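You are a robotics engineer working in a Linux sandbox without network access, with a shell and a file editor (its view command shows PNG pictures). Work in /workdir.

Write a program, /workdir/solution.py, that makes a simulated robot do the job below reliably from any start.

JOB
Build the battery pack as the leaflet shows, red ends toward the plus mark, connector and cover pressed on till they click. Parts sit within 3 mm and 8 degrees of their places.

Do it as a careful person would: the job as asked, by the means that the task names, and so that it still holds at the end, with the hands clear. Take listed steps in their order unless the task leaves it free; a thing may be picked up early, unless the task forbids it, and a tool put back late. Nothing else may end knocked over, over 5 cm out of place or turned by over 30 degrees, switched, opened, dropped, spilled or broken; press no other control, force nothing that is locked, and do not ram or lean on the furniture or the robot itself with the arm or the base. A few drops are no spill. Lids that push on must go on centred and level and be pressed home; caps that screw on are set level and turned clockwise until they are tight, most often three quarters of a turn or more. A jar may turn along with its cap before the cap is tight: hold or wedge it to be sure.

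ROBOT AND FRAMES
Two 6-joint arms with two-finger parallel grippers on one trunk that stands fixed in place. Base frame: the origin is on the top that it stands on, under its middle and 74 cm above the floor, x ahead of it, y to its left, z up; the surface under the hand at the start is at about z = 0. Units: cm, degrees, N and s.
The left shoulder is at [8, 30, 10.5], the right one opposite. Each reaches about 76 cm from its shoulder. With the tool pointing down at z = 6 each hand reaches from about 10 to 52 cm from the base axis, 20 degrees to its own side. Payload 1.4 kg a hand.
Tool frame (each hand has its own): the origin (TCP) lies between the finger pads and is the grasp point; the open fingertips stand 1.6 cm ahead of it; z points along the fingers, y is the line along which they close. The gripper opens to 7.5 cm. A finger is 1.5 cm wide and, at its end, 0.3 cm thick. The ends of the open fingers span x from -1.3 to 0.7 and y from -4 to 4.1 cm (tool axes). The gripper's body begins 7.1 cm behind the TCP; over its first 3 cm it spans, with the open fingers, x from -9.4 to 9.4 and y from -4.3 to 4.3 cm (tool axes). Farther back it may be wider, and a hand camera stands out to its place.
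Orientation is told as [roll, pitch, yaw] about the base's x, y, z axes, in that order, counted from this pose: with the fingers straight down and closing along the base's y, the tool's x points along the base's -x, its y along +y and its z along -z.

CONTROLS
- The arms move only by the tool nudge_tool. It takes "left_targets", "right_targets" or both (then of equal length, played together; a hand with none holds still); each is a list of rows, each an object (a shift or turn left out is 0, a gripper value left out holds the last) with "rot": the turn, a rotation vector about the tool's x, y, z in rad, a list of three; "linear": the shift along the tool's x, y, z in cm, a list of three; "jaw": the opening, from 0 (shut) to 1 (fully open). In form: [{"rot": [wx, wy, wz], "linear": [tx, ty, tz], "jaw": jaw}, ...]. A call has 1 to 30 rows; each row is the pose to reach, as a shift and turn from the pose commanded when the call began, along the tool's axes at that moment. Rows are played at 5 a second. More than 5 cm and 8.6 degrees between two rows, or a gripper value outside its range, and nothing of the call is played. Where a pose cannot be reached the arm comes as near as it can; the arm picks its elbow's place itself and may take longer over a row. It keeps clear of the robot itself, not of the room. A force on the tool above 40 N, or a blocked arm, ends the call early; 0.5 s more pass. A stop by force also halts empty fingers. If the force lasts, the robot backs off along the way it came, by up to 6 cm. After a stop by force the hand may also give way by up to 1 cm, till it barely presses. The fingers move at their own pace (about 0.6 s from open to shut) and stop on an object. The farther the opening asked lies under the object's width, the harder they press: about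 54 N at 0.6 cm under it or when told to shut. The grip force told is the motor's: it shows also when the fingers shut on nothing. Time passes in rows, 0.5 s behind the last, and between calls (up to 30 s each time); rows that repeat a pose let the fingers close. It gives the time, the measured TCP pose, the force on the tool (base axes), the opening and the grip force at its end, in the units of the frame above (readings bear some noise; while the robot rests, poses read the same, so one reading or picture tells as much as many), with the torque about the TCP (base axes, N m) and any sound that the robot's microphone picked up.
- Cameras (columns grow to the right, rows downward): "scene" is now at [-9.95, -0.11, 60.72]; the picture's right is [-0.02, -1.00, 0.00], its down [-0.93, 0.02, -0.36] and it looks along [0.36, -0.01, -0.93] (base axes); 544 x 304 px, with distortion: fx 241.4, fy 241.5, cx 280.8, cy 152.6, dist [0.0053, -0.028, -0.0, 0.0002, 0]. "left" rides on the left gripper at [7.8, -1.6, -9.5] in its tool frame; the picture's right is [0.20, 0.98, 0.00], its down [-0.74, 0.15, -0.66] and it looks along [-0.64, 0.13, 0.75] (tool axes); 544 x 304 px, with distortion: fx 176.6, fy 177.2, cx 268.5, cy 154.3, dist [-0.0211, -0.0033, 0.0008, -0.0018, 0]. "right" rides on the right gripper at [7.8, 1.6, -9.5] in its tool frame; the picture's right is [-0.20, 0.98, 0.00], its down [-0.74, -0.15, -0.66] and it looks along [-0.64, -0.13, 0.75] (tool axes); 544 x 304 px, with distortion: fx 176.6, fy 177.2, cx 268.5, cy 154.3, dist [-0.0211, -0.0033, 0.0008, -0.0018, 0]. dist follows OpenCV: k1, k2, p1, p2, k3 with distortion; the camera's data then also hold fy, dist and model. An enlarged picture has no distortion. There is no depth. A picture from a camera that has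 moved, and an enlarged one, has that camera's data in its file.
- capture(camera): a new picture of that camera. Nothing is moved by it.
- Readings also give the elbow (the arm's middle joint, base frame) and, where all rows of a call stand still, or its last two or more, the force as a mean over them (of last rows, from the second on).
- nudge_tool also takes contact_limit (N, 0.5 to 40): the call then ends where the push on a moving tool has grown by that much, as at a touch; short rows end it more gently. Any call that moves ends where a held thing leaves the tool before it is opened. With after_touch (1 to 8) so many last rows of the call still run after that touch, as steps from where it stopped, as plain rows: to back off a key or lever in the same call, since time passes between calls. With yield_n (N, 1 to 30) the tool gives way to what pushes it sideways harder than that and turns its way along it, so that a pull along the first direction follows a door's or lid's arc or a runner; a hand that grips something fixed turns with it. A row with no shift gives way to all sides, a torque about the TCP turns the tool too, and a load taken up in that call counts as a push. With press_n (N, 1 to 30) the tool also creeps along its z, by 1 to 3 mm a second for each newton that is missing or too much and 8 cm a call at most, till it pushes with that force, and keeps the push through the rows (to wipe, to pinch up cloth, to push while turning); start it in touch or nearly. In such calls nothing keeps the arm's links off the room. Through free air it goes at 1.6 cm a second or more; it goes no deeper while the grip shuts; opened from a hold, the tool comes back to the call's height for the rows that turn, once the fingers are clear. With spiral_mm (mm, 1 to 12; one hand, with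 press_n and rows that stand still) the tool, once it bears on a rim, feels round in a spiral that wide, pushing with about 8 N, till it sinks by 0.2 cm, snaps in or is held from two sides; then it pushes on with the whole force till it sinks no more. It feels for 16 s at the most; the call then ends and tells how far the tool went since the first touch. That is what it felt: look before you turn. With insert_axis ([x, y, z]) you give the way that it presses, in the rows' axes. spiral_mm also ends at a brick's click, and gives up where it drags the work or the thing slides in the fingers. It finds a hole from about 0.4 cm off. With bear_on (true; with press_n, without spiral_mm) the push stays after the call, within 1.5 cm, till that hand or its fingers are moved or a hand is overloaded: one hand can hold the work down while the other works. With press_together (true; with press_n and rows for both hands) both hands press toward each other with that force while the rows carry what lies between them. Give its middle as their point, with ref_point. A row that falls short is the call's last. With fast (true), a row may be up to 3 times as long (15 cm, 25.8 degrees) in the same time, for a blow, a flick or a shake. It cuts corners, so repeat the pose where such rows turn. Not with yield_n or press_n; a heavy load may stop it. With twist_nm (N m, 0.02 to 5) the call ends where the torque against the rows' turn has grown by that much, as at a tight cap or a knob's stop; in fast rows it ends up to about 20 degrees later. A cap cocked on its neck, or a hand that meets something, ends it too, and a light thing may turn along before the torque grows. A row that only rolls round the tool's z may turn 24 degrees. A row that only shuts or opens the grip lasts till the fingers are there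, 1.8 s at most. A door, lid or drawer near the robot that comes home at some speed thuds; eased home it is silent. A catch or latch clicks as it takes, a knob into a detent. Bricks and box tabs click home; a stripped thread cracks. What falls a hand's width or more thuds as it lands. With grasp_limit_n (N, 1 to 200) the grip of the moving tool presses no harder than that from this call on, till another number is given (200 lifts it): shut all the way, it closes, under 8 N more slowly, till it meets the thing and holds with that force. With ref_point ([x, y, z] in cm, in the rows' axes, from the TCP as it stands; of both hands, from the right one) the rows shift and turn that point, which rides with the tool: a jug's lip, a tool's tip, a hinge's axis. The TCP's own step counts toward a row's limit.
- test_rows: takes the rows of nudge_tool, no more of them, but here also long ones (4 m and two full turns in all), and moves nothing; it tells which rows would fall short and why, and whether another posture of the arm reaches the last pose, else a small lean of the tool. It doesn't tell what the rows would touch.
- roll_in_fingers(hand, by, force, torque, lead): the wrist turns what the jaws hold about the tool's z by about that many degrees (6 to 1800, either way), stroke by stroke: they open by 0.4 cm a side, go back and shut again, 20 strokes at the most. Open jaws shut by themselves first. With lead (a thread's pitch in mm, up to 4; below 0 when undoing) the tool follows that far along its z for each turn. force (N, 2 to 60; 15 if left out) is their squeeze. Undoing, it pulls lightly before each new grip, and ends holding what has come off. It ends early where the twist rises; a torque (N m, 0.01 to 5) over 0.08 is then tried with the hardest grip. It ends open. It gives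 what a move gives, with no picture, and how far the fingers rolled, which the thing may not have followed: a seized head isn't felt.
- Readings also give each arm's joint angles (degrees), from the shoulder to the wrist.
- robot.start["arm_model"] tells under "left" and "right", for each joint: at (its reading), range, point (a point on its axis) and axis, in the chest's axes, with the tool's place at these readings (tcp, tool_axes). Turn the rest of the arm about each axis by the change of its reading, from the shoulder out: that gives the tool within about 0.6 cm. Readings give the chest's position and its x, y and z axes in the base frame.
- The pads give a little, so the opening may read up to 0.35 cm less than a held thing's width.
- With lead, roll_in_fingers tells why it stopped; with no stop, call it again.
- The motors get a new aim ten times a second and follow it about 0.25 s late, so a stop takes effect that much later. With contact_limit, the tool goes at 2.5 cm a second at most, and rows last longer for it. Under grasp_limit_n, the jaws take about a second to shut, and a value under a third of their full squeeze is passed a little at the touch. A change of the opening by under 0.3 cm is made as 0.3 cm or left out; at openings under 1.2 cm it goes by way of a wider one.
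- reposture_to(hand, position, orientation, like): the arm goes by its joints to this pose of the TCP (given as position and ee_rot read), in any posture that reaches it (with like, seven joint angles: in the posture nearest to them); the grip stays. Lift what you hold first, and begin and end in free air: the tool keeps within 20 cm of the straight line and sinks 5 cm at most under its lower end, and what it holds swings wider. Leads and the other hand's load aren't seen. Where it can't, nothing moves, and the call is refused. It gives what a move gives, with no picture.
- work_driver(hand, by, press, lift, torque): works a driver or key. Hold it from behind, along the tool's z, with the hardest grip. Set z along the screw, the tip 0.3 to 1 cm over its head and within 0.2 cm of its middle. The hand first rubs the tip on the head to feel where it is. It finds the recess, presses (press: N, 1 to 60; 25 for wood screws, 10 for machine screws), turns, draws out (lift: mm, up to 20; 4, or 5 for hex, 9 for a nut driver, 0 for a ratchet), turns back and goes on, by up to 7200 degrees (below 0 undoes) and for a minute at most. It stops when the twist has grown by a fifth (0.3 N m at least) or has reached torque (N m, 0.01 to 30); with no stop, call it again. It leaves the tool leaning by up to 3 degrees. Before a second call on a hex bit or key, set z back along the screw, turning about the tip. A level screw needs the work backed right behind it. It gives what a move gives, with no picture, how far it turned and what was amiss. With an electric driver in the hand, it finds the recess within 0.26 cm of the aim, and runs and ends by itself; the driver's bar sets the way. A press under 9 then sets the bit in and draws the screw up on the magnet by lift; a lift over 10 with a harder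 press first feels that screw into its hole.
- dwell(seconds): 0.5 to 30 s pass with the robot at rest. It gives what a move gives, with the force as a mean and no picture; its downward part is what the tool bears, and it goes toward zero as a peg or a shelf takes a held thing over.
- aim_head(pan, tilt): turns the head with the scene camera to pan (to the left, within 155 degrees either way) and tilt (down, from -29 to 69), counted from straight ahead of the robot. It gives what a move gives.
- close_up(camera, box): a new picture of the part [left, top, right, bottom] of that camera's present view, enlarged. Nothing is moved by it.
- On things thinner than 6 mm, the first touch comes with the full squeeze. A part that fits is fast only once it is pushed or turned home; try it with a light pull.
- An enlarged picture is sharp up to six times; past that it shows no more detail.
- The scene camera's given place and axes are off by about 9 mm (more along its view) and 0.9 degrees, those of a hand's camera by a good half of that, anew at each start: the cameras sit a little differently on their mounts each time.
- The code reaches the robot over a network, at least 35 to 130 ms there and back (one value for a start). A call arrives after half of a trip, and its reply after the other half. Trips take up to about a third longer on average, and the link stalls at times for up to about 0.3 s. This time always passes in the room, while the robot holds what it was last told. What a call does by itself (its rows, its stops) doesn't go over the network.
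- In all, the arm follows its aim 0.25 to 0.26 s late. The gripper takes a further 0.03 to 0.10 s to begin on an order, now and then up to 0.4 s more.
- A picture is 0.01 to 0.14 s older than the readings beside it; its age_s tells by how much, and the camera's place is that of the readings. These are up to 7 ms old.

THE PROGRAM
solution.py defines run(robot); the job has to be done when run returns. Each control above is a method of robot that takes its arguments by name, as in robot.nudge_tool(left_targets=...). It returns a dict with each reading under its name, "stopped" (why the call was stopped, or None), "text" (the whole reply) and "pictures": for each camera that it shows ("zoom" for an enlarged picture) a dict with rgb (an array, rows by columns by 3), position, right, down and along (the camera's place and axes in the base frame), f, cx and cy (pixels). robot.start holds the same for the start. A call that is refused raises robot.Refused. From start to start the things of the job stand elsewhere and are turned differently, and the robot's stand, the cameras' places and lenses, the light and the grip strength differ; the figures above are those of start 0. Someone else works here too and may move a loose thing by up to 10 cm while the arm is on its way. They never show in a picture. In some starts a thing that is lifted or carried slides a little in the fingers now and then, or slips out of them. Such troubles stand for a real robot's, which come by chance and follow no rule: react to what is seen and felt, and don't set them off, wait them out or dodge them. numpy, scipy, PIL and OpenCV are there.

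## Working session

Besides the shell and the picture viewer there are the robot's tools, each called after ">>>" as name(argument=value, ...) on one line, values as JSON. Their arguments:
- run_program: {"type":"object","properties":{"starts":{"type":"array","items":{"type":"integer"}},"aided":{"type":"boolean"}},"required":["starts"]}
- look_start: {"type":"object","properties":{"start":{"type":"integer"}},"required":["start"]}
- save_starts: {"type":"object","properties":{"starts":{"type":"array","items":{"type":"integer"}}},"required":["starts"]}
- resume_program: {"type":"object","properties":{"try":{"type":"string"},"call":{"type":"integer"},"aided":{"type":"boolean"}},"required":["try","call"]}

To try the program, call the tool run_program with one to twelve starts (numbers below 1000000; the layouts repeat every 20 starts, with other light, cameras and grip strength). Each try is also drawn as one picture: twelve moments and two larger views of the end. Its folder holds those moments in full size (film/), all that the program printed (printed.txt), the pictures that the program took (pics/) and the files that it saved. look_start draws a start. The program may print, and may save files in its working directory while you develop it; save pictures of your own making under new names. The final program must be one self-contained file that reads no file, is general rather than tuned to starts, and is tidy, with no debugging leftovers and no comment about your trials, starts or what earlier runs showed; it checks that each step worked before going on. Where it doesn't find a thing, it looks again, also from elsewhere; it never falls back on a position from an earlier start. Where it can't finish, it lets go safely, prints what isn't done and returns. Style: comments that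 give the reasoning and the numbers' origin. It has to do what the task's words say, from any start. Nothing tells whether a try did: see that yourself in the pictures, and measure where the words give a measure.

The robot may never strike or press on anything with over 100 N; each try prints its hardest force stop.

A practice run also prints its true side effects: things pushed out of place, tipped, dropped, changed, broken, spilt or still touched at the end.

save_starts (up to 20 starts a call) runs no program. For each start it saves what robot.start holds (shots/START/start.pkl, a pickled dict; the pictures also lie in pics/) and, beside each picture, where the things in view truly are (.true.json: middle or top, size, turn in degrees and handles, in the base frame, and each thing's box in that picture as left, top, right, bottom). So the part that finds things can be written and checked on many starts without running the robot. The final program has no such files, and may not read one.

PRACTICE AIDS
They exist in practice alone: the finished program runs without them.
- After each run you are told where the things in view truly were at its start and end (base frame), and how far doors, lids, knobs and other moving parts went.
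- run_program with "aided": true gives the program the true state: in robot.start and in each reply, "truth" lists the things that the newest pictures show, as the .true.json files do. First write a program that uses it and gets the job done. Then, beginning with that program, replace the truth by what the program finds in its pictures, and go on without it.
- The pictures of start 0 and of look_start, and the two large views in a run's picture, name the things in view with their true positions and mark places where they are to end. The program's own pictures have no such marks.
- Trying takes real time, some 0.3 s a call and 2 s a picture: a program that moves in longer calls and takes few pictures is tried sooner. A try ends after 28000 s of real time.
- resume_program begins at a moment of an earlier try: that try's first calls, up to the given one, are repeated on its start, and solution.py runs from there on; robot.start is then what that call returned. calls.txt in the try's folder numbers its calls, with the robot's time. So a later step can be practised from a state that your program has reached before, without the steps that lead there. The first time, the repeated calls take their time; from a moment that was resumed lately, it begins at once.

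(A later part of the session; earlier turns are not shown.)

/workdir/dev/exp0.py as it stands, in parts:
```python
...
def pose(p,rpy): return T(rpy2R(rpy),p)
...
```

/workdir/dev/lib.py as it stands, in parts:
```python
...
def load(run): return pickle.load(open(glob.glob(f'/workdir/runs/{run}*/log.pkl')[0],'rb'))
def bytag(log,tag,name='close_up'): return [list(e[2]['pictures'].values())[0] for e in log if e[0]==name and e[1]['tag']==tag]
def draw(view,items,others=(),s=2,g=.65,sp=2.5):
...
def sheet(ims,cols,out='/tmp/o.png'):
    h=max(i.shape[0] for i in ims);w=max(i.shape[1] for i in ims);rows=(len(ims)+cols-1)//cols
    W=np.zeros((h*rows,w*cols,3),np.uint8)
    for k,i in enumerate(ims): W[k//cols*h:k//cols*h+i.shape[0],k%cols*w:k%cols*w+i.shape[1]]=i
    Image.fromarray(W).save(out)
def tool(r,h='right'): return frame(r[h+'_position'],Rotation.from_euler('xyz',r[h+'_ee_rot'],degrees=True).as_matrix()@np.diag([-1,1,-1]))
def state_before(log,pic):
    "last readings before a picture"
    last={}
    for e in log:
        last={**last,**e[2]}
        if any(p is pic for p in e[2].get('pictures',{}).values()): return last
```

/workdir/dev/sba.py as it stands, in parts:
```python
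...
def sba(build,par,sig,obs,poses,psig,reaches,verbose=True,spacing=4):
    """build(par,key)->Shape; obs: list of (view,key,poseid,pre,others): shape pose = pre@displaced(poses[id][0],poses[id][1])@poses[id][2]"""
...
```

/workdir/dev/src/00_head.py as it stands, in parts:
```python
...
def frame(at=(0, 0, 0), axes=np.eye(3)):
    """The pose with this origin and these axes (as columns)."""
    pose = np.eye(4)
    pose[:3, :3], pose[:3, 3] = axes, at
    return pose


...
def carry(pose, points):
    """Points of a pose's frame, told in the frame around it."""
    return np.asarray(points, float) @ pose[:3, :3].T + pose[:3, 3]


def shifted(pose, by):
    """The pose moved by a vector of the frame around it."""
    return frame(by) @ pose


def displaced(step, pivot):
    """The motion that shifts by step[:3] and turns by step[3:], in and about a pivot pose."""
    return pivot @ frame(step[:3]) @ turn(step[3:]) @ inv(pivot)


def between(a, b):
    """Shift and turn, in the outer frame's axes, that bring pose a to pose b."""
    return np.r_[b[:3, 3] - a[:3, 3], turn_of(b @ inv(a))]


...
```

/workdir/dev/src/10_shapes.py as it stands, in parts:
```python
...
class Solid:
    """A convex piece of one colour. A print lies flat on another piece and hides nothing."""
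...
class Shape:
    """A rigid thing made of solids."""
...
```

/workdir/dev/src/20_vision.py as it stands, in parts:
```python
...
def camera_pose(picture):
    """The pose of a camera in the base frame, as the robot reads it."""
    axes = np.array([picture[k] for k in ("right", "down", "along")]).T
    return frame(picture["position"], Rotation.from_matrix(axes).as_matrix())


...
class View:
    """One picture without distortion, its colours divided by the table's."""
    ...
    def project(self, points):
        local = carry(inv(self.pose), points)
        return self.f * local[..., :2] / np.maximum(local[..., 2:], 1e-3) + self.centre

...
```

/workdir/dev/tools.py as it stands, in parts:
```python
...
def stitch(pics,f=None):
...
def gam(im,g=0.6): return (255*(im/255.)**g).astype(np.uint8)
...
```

View /tmp/o.png

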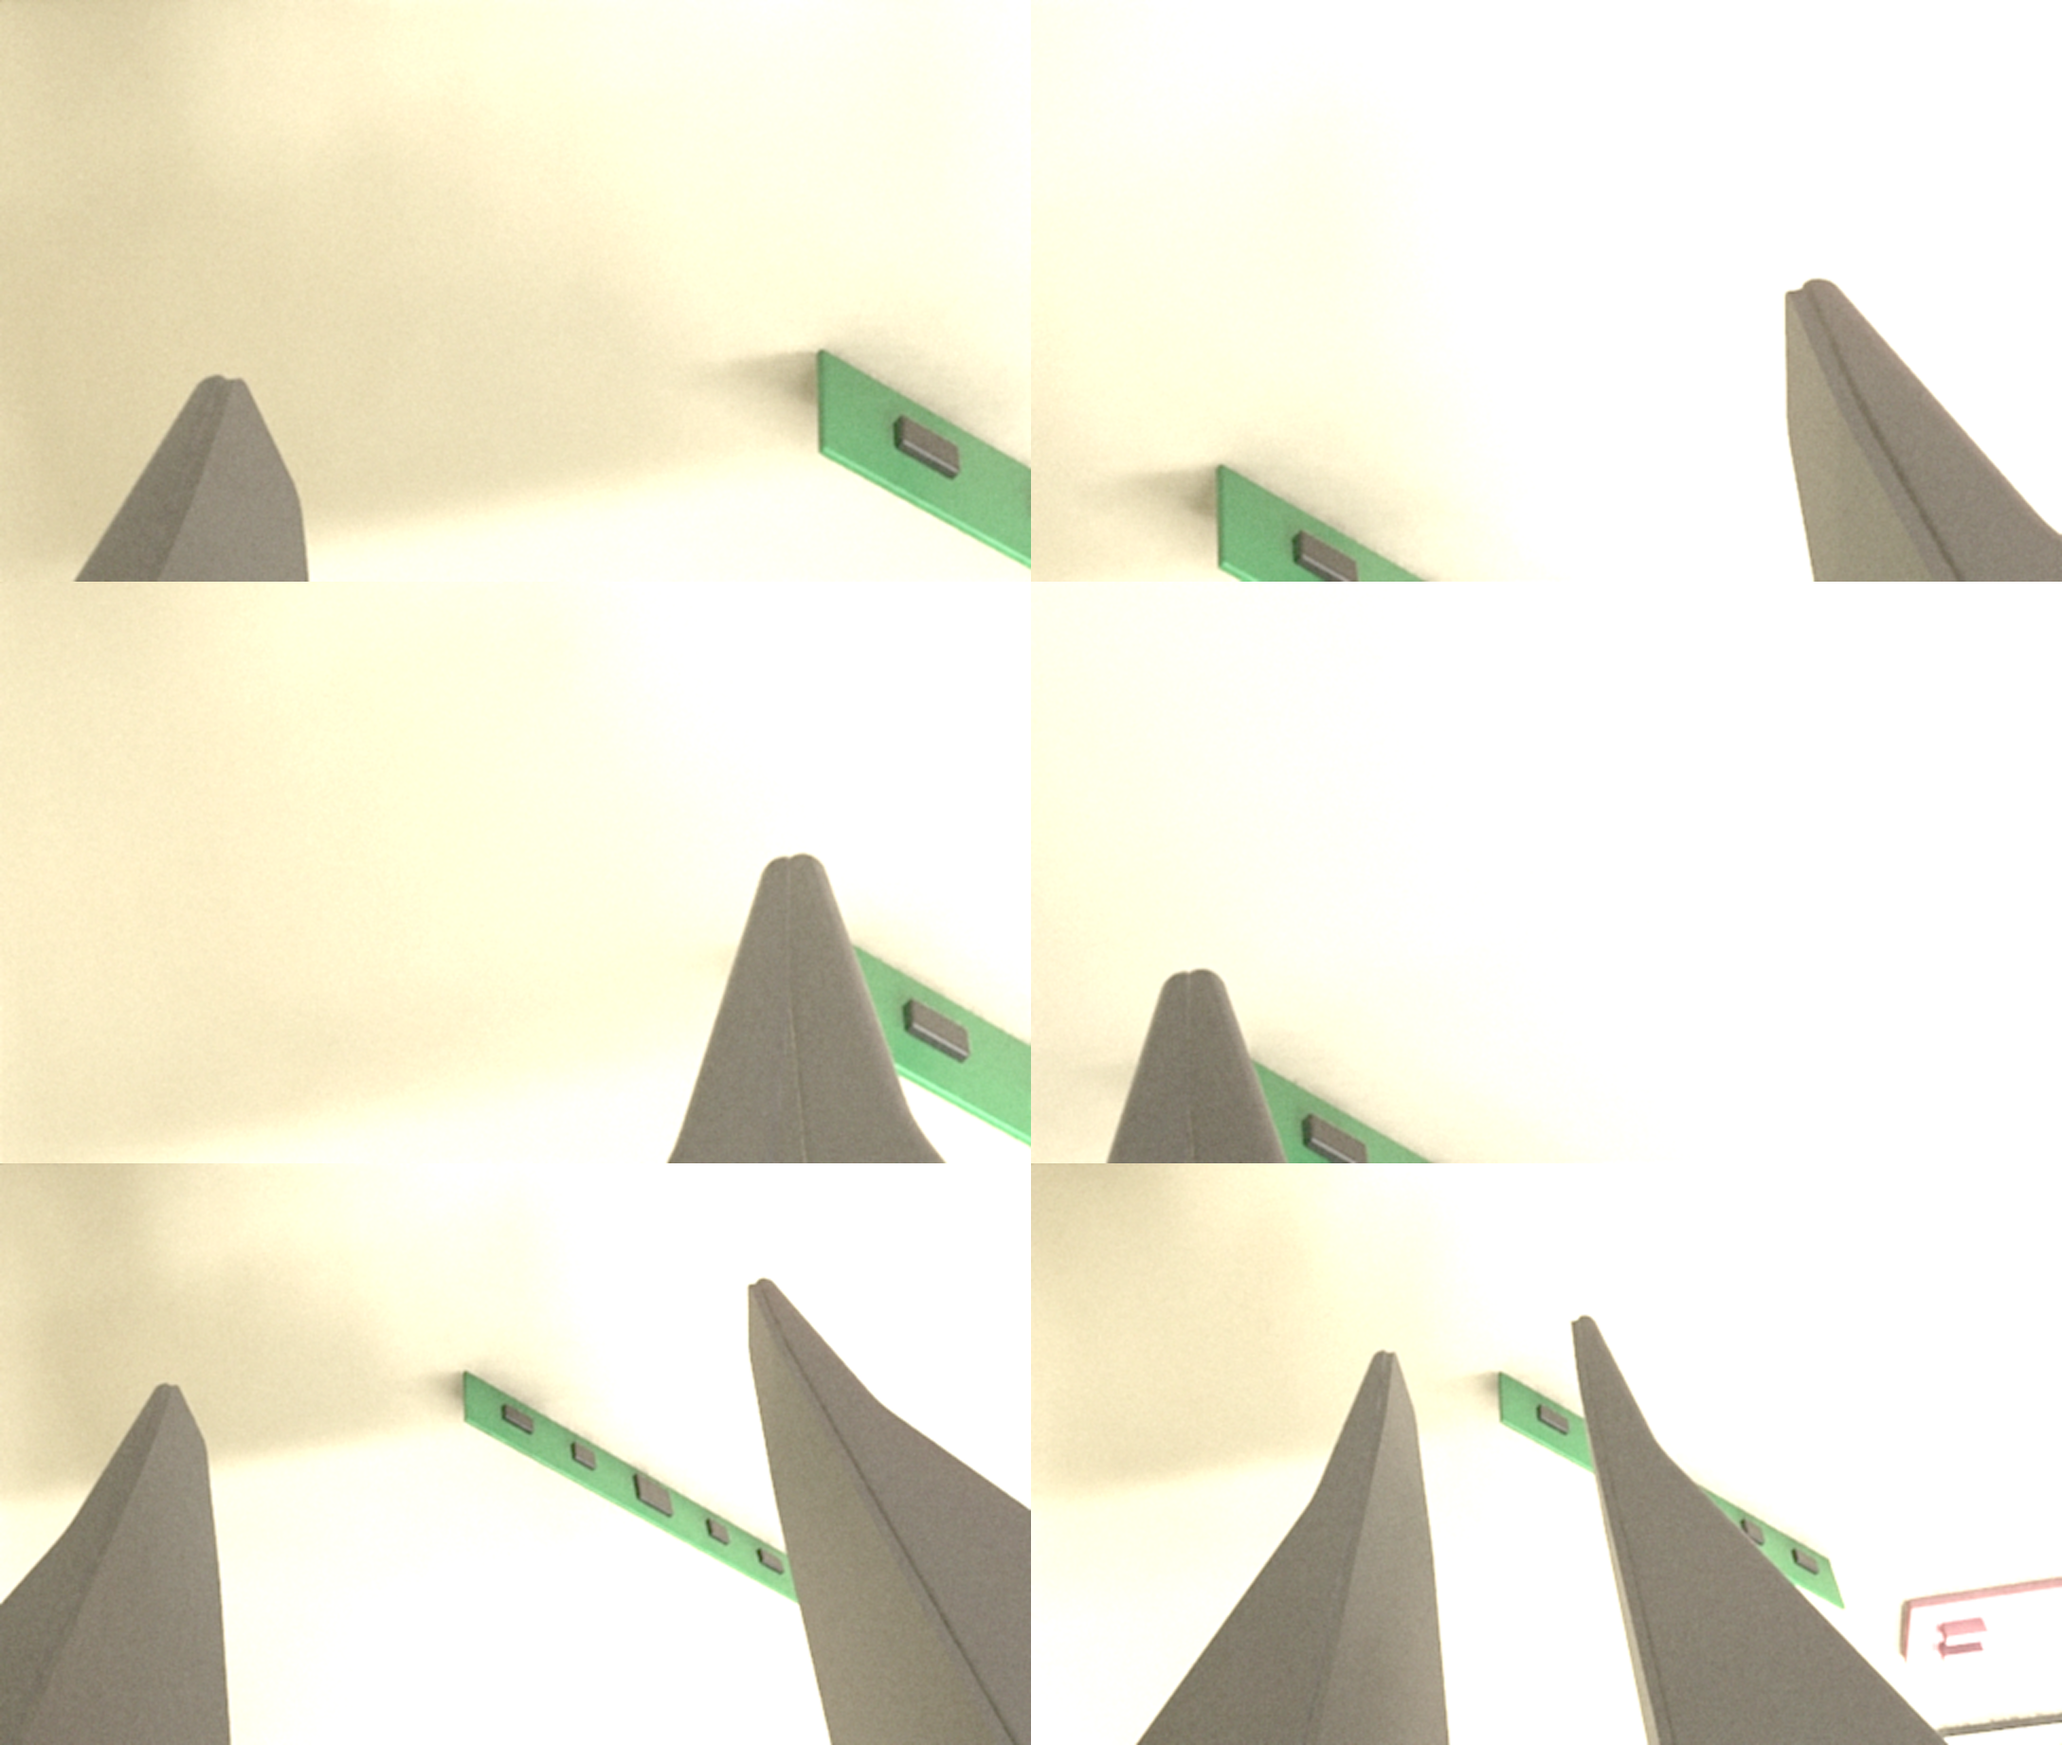

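```bash
cd /workdir/dev; cat > fing.py <<'EOF'
from sba import *
L=load('009');L6=load('006');W=np.array([185,171,138.]);I=np.eye(4);tab=[(TABLE_TOP,shifted(I,[0,0,-1]))]
GREY=(.3,.3,.33)
def build(p,key):
    gap,m=key;S=[]
    def xs(z):
        u=(1.6-z)/6.6;return (-.3-p['w0']*(1-u)+u*p['xl'], -.3+p['w0']*(1-u)+u*p['xh'])
    for s in (-1,1):
        def sec(z,a,b): return [(x,s*m*(gap/2+p['e']+y+p['rel']*(1.6-z)),z) for x in xs(z) for y in (a,b)]
        th=lambda z:p['t0']+p['t1']*(1.6-z)
        S.append(Solid(sec(p['zp'],0,.15)+sec(-5,0,.15),GREY,radius=0.))
        S.append(Solid(sec(1.6,.1,th(1.6))+sec(-5,.1,th(-5)),GREY,radius=.07))
        S.append(Solid(sec(p['zk'],.12,th(p['zk']))+sec(-5,.12,p['t2']),GREY,radius=.07))
    sh=Shape(S);return sh
par=dict(w0=.55,xl=-3.,xh=3.,e=-.08,rel=.01,t0=.28,t1=.15,zp=1.55,zk=-.6,t2=3.)
sig=dict(w0=.3,xl=1,xh=1,e=.1,rel=.03,t0=.1,t1=.1,zp=.1,zk=1,t2=1)
obs=[];poses={};psig={}
def add(log,tag,h,idx,pid):
    for k,p in enumerate(bytag(log,tag)):
        if k not in idx: continue
        s=state_before(log,p);Tt=tool(s,h);C=camera_pose(p)
        if pid in('left','right'):
            C0=CAM.setdefault(pid,inv(Tt)@C);C=Tt@C0
            poses[pid]=(frame(C0[:3,3]),I);psig[pid]=[.4]*3+[.4]*3
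        else: poses[pid]=(frame(),frame(OFF));psig[pid]=[2]*3+[4]*3
        obs.append((View(p,W,C),(s[h+'_finger_gap'],1),pid,Tt,tab))
CAM={}
for j in ('1','0.6','0.3','0'):
    add(L,'right'+j,'right',(0,1,2),'right');add(L,'left'+j,'left',(0,1,2),'left')
if __name__=='__main__':
  wide=[o for o in obs if o[0].f<700]
  par,po,st=sba(build,par,sig,wide,poses,psig,[50,40,30,20,12,8,5])
  for i in poses: poses[i]=(poses[i][0],displaced(st[i],poses[i][0]))
  par,po,st=sba(build,par,sig,obs,poses,psig,[8,5,3,3])
  pickle.dump((par,poses,st),open('fing.pkl','wb'))
  sheet([draw(obs[k][0],[(build(par,obs[k][1]),po[k])],tab) for k in (0,1,2,5,14,19)],2)
EOF
time python3 fing.py
```

```text
50 1609 med 4.287
40 2131 med 1.634
30 1896 med 1.175
20 1875 med 1.066
12 1786 med 0.819
8 1746 med 0.747
5 1683 med 0.664
w0=0.638(0.026) xl=-5.518(0.135) xh=1.070(0.044) e=0.002(0.006) rel=0.016(0.002) t0=0.310(0.009) t1=0.120(0.005) zp=1.518(0.028) zk=-1.478(0.049) t2=1.945(0.017)
right [ 0.457  0.151 -0.022  0.153  0.446 -0.069]
left [ 0.07  -0.693 -0.011 -0.367 -0.239 -0.086]
[(196.0, 0.95, 0.49), (291.0, 0.79, 0.47), (246.0, 0.96, 0.31), (323.0, 0.73, 0.35), (245.0, 0.96, 1.0), (329.0, 0.75, 1.09), (135.0, 0.93, 1.03), (271.0, 0.69, 1.53)]
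8 3059 med 0.742
5 2807 med 0.529
3 2644 med 0.34
3 2526 med 0.241
w0=0.570(0.007) xl=-6.269(0.083) xh=0.624(0.032) e=0.001(0.002) rel=0.024(0.001) t0=0.301(0.002) t1=0.150(0.002) zp=1.566(0.007) zk=-1.141(0.019) t2=2.217(0.013)
right [ 0.1   -0.116 -0.025 -0.524 -0.037 -0.132]
left [ 0.086  0.035 -0.084  0.223  0.119 -0.083]
[(70.0, 1.0, 0.43), (94.0, 1.0, 0.13), (192.0, 0.96, 0.17), (81.0, 0.94, 1.03), (119.0, 0.66, 0.13), (287.0, 0.73, 0.27), (83.0, 1.0, 0.34), (88.0, 1.0, 0.26), (240.0, 0.97, 0.19), (98.0, 0.64, 0.43), (105.0, 0.67, 0.33), (325.0, 0.71, 0.31), (157.0, 0.99, 0.22), (103.0, 1.0, 0.49), (245.0, 0.97, 0.2), (124.0, 0.64, 0.56), (126.0, 0.63, 0.28), (331.0, 0.71, 0.37), (119.0, 0.08, 1.13), (84.0, 0.13, 0.88), (138.0, 0.07, 0.77), (225.0, 0.16, 1.59), (134.0, 0.07, 1.0), (277.0, 0.29, 1.36)]
real	0m9.042s
user	0m9.419s
sys	0m0.268s
```

View /tmp/o.png

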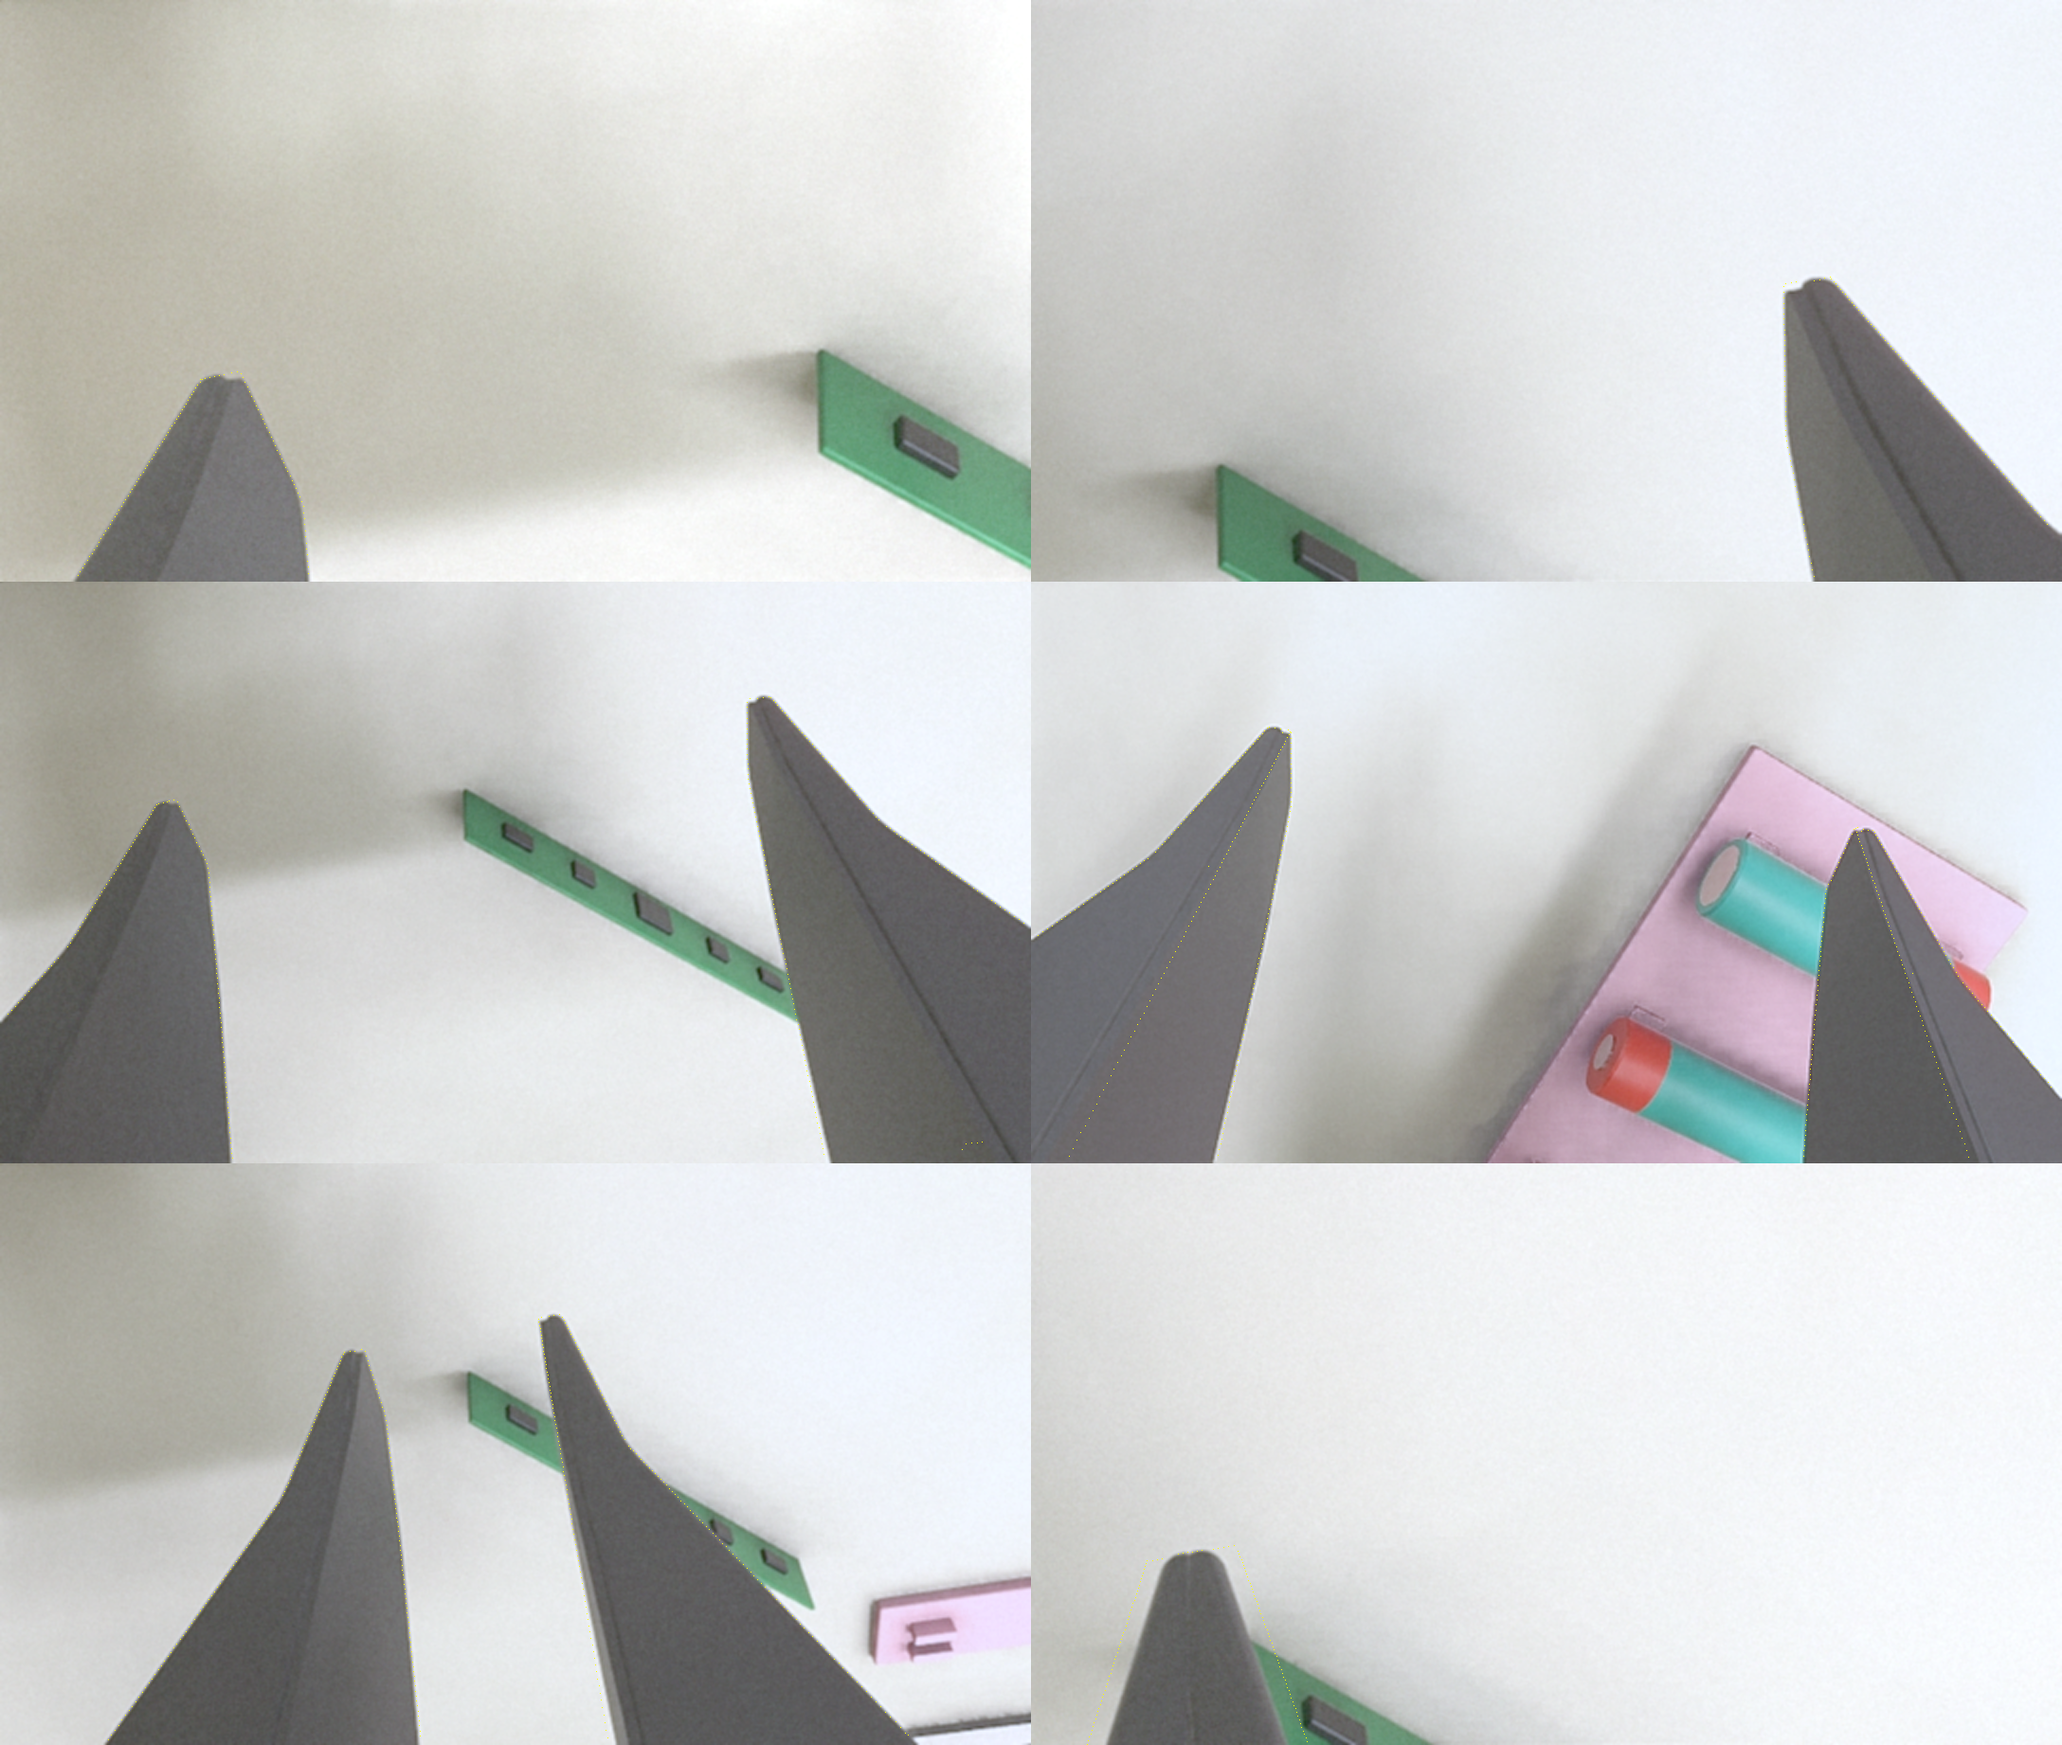

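```bash
cd /workdir/dev; sed -i "s/for j in ('1','0.6','0.3','0'):/for j in ('1','0.6','0.3'):/; s/(0,1,2,5,14,19)/(0,1,2,5,14,17)/" fing.py; python3 fing.py | tail -4; cat > t4.py <<'EOF'
from lib import *
import tools
L=load('006')
ims=[]
for t in ['B1','B2','B3','B4','K1','K2','K3','P1','P2','C2']:
    P=bytag(L,t);q=tools.stitch(P,f=np.median([p['f'] for p in P]));print(t,len(P),q['rgb'].shape,q['f'],q['cx'],q['cy'])
    im=tools.gam(q['rgb'],.7);s=min(1,700/im.shape[1],520/im.shape[0]);ims.append(cv2.resize(im,None,fx=s,fy=s,interpolation=cv2.INTER_AREA))
sheet(ims,3)
EOF
python3 t4.py
```

```text
w0=0.529(0.008) xl=-6.808(0.087) xh=0.585(0.028) e=-0.013(0.002) rel=0.041(0.001) t0=0.314(0.002) t1=0.133(0.002) zp=1.500(0.009) zk=-1.151(0.018) t2=2.117(0.011)
right [ 0.107 -0.017 -0.017 -0.111  0.018 -0.007]
left [ 0.107 -0.004 -0.032 -0.024  0.052 -0.019]
[(70.0, 1.0, 0.28), (94.0, 1.0, 0.14), (192.0, 0.96, 0.22), (81.0, 0.94, 1.03), (117.0, 0.64, 0.12), (285.0, 0.73, 0.23), (83.0, 1.0, 0.28), (88.0, 1.0, 0.4), (238.0, 0.98, 0.2), (98.0, 0.62, 0.56), (104.0, 0.66, 0.39), (323.0, 0.72, 0.23), (144.0, 1.0, 0.21), (93.0, 0.99, 0.1), (245.0, 0.96, 0.17), (126.0, 0.63, 0.66), (126.0, 0.63, 0.11), (329.0, 0.73, 0.16)]
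B1 6 (664, 689, 3) 728.85 451.30539968983504 646.7477654025096
B2 6 (666, 699, 3) 730.5999999999999 319.71297520661153 562.8529379003062
B3 6 (625, 730, 3) 727.6500000000001 451.8148665819569 647.519123252859
B4 6 (679, 779, 3) 727.7 345.91732007840943 655.1992883575292
K1 2 (439, 543, 3) 1061.25 194.47094117647057 448.3280660377358
K2 2 (446, 543, 3) 1060.65 171.69948054401212 473.12523139403106
K3 2 (426, 543, 3) 1061.25 256.80247641509436 513.2044811320754
P1 12 (764, 1736, 3) 852.15 764.095871559633 657.1418595825428
P2 11 (1060, 1245, 3) 858.5 773.2150130386191 780.1444182292314
C2 8 (899, 744, 3) 726.55 221.07498591945927 658.092472266244
```

View /tmp/o.png

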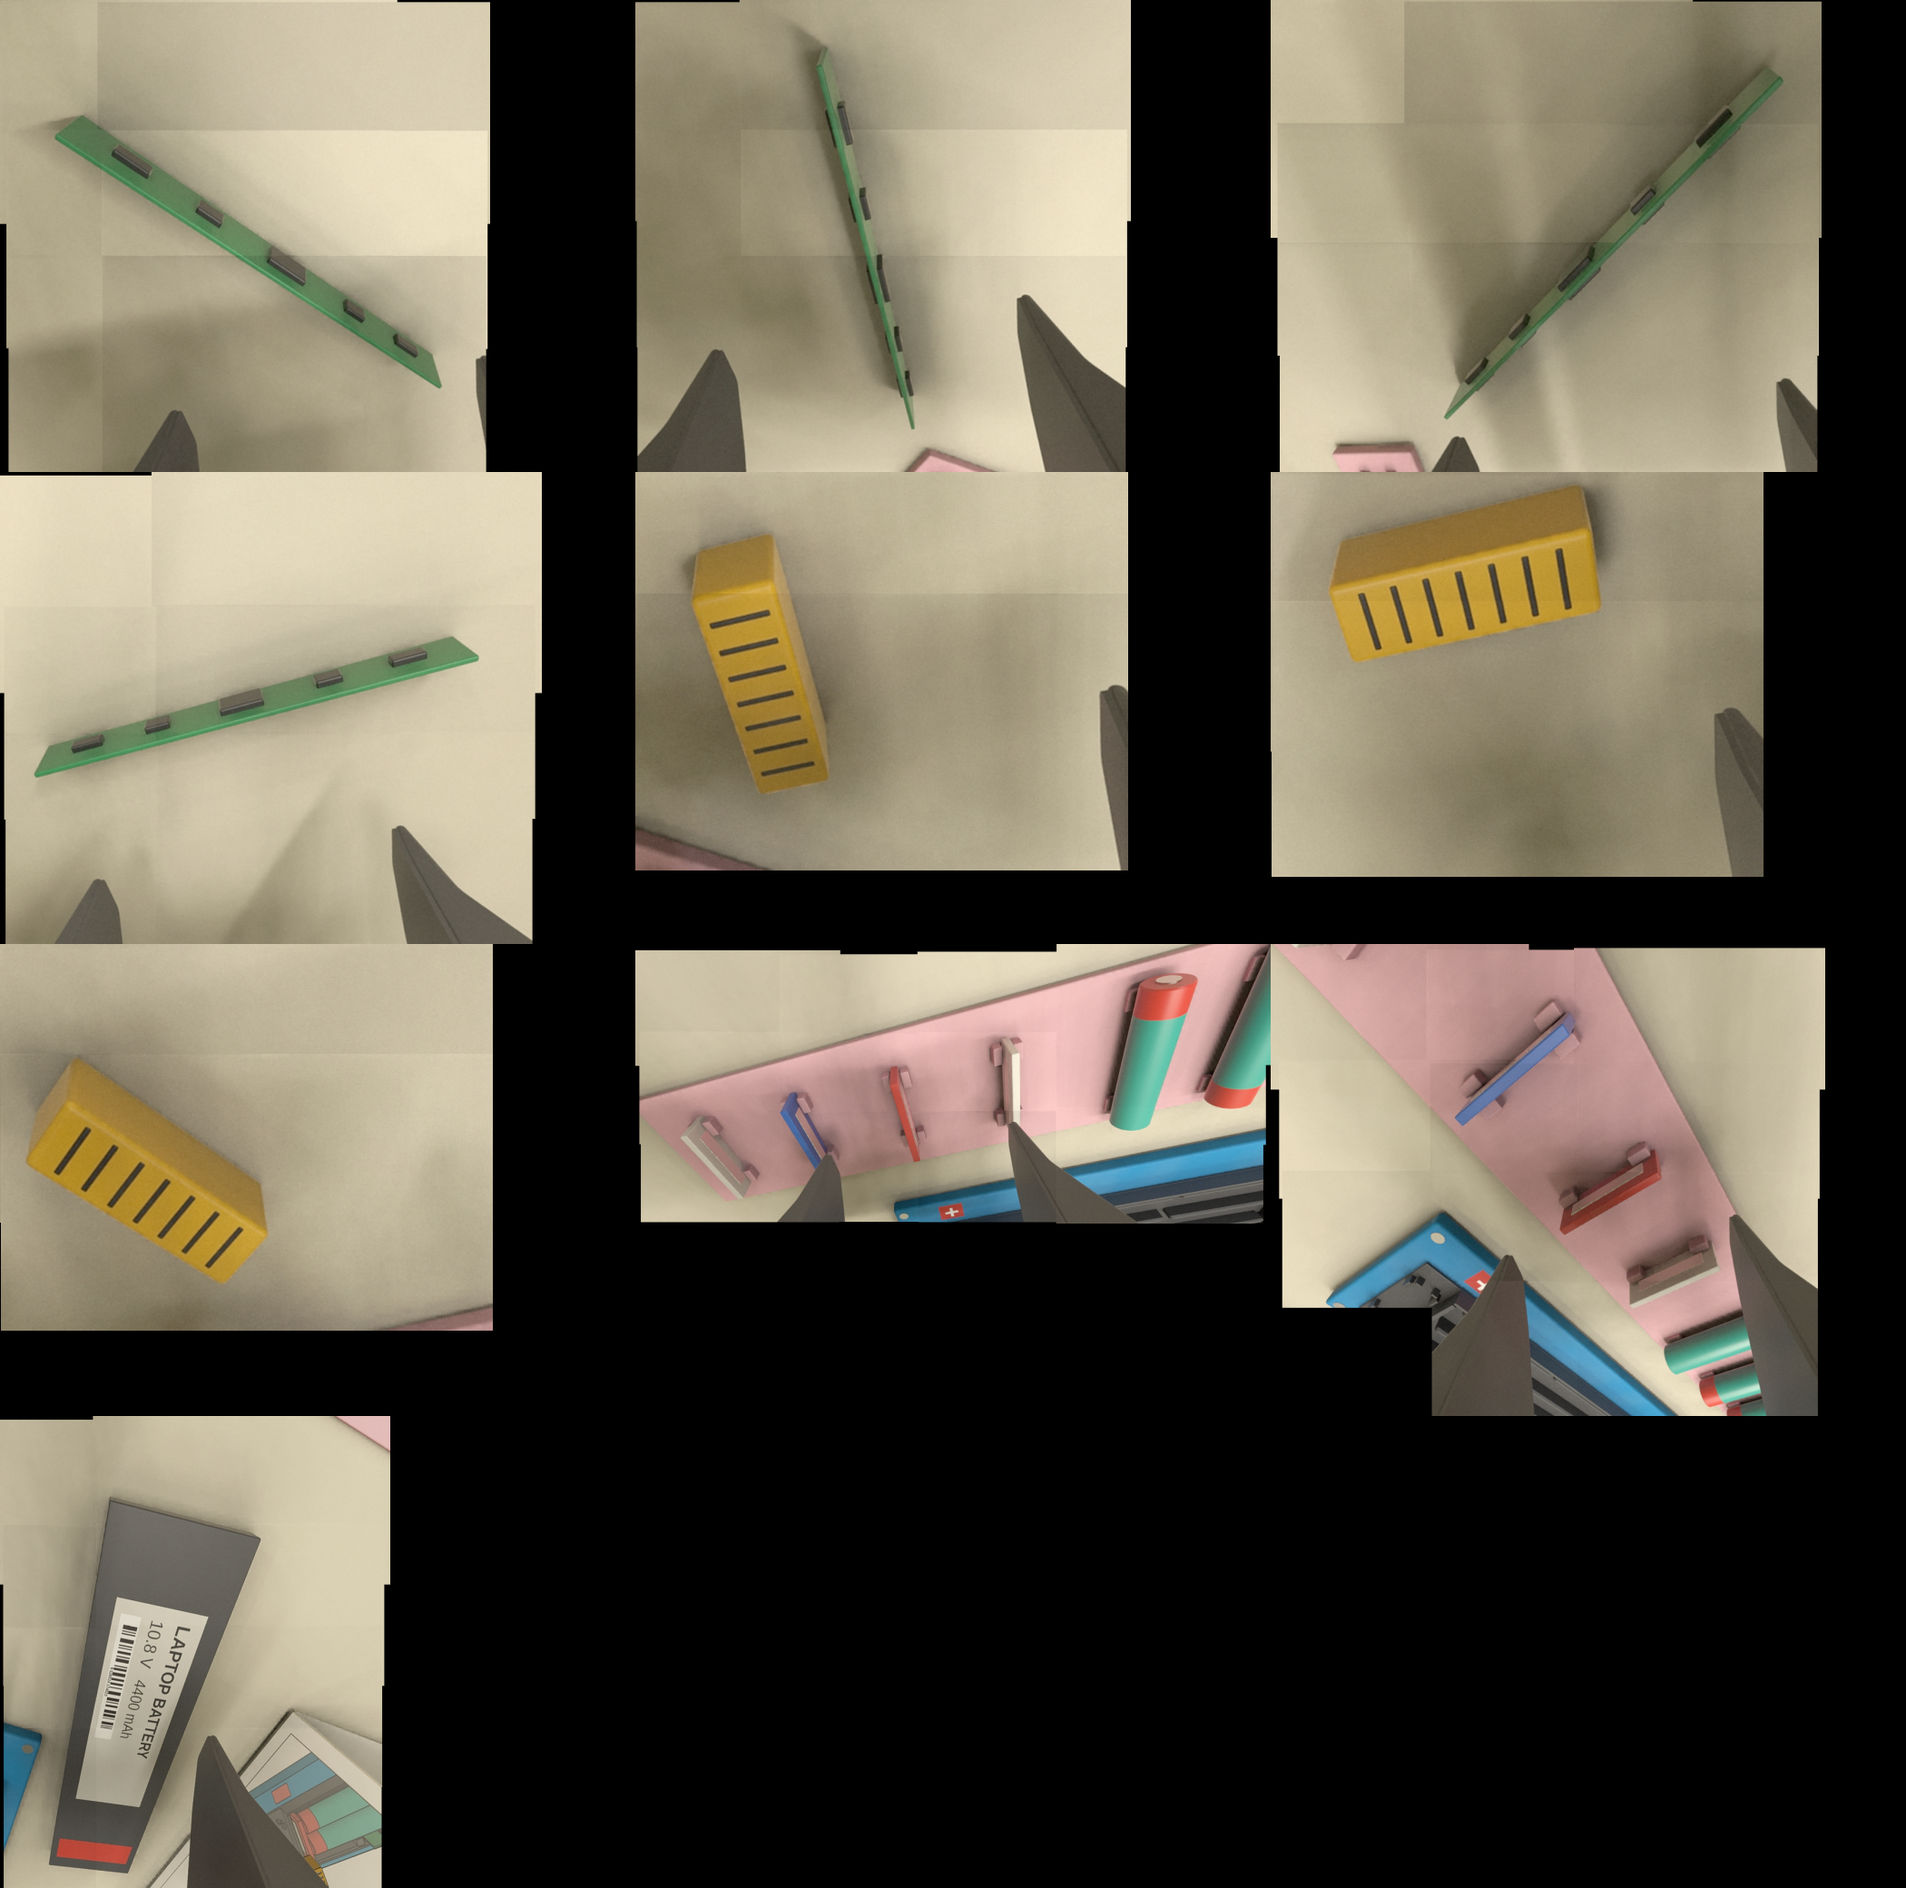

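```bash
cd /workdir/dev; cat > fing2.py <<'EOF'
from fing import *
import tools
par,poses,st=pickle.load(open('fing.pkl','rb'))
for i in poses: poses[i]=(poses[i][0],displaced(st[i],poses[i][0])@poses[i][1])
par.update(xl=-5,rel=.02)
side=[]
for t,tips in [('Y-20',[(388,135),(462,98)]),('Y0',[(405,138),(456,89)]),('Y20',[None,(438,85)]),('Y70',[(470,122),(378,75)])]:
    P=bytag(L,t);q=tools.stitch(P,f=np.median([p['f'] for p in P]));s=state_before(L,P[0]);Tt=tool(s);g=s['right_finger_gap']
    v=View(q,W,camera_pose(q));sh=build(par,(g,1))
    pts=carry(Tt,[(-.3,-g/2,1.6),(-.3,g/2,1.6)]);u=v.project(pts)
    d=np.mean([np.array(tp)-u[k] for k,tp in enumerate(tips) if tp],0)*carry(inv(v.pose),pts)[0,2]/v.f
    off=v.pose[:3,:2]@d;G=shifted(Tt,off)
    f=Fit(sh,G,[v],tab,[.5,.5,.5,3,3,3],frame(G[:3,3]),reaches=(20,10,6));print(t,off,f.step,f.quality)
    poses[t]=(I,I);psig[t]=[1]*3+[3]*3
    side.append((v,(g,1),t,f.pose,tab))
obs2=obs+side
for i in('left','right'): psig[i]=[1,1,1,.5,.5,.5]
par,po,st=sba(build,par,sig,obs2,poses,psig,[25,20,15,12,10,8,8,6,5,4,3,3,3])
pickle.dump((par,poses,st),open('fing2.pkl','wb'))
for i in('left','right'): print(i,between(I,displaced(st[i],poses[i][0])@poses[i][1]))
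sheet([draw(obs2[k][0],[(build(par,obs2[k][1]),po[k])],tab,s=2)[:700] for k in (-4,-3,-2,-1,2,3)],2)
EOF
python3 fing2.py
```

```text
Y-20 [-1.343 -0.627  0.355] [-0.593  0.971  0.57  -0.109 -4.307  7.   ] 0.2669039145907473
Y0 [-1.389 -0.634  0.338] [-0.499  1.116  0.927  4.923  4.216  4.63 ] 0.375
Y20 [-1.434 -0.637  0.313] [-0.248  0.716  0.584  0.384 -0.269  2.012] 0.5811688311688312
Y70 [-1.386 -0.608  0.289] [ 0.252 -1.723 -0.865 -1.285 -1.774 -5.534] 0.36990595611285265
25 3808 med 0.762
20 3720 med 0.689
15 3658 med 0.606
12 3672 med 0.57
10 3627 med 0.521
8 3553 med 0.477
8 3598 med 0.471
6 3455 med 0.418
5 3380 med 0.377
4 3302 med 0.342
3 3212 med 0.307
3 3211 med 0.298
3 3202 med 0.298
w0=0.528(0.007) xl=-6.406(0.004) xh=0.661(0.014) e=-0.010(0.002) rel=0.035(0.001) t0=0.312(0.002) t1=0.136(0.002) zp=1.495(0.009) zk=-1.174(0.016) t2=2.127(0.009)
right [-0.085  0.001 -0.031  0.019  0.41  -0.016]
left [-0.078 -0.006 -0.033 -0.027  0.372 -0.008]
Y-20 [-0.621 -0.994  0.477 -3.639  3.432  1.173]
Y0 [-0.157 -0.732  0.104 -1.467  1.215 -1.556]
Y20 [-0.01   0.81  -0.458 -1.113 -2.708  2.611]
Y70 [ 1.673 -1.6    1.199 -2.205 -2.66  -3.471]
[(70.0, 1.0, 0.41), (94.0, 1.0, 0.12), (191.0, 0.96, 0.21), (82.0, 0.93, 1.08), (118.0, 0.64, 0.16), (284.0, 0.73, 0.26), (82.0, 1.0, 0.25), (88.0, 1.0, 0.4), (238.0, 0.97, 0.2), (98.0, 0.62, 0.59), (105.0, 0.67, 0.39), (322.0, 0.72, 0.25), (145.0, 1.0, 0.19), (94.0, 0.99, 0.16), (244.0, 0.95, 0.2), (126.0, 0.63, 0.7), (126.0, 0.63, 0.08), (330.0, 0.73, 0.17), (441.0, 0.3, 0.52), (293.0, 0.46, 0.84), (596.0, 0.6, 0.86), (435.0, 0.54, 0.32)]
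left [ 0.159 -0.612 -0.089 -0.146  0.226 -0.153]
right [ 0.641  0.124  0.043 -0.364  0.811 -0.19 ]
```

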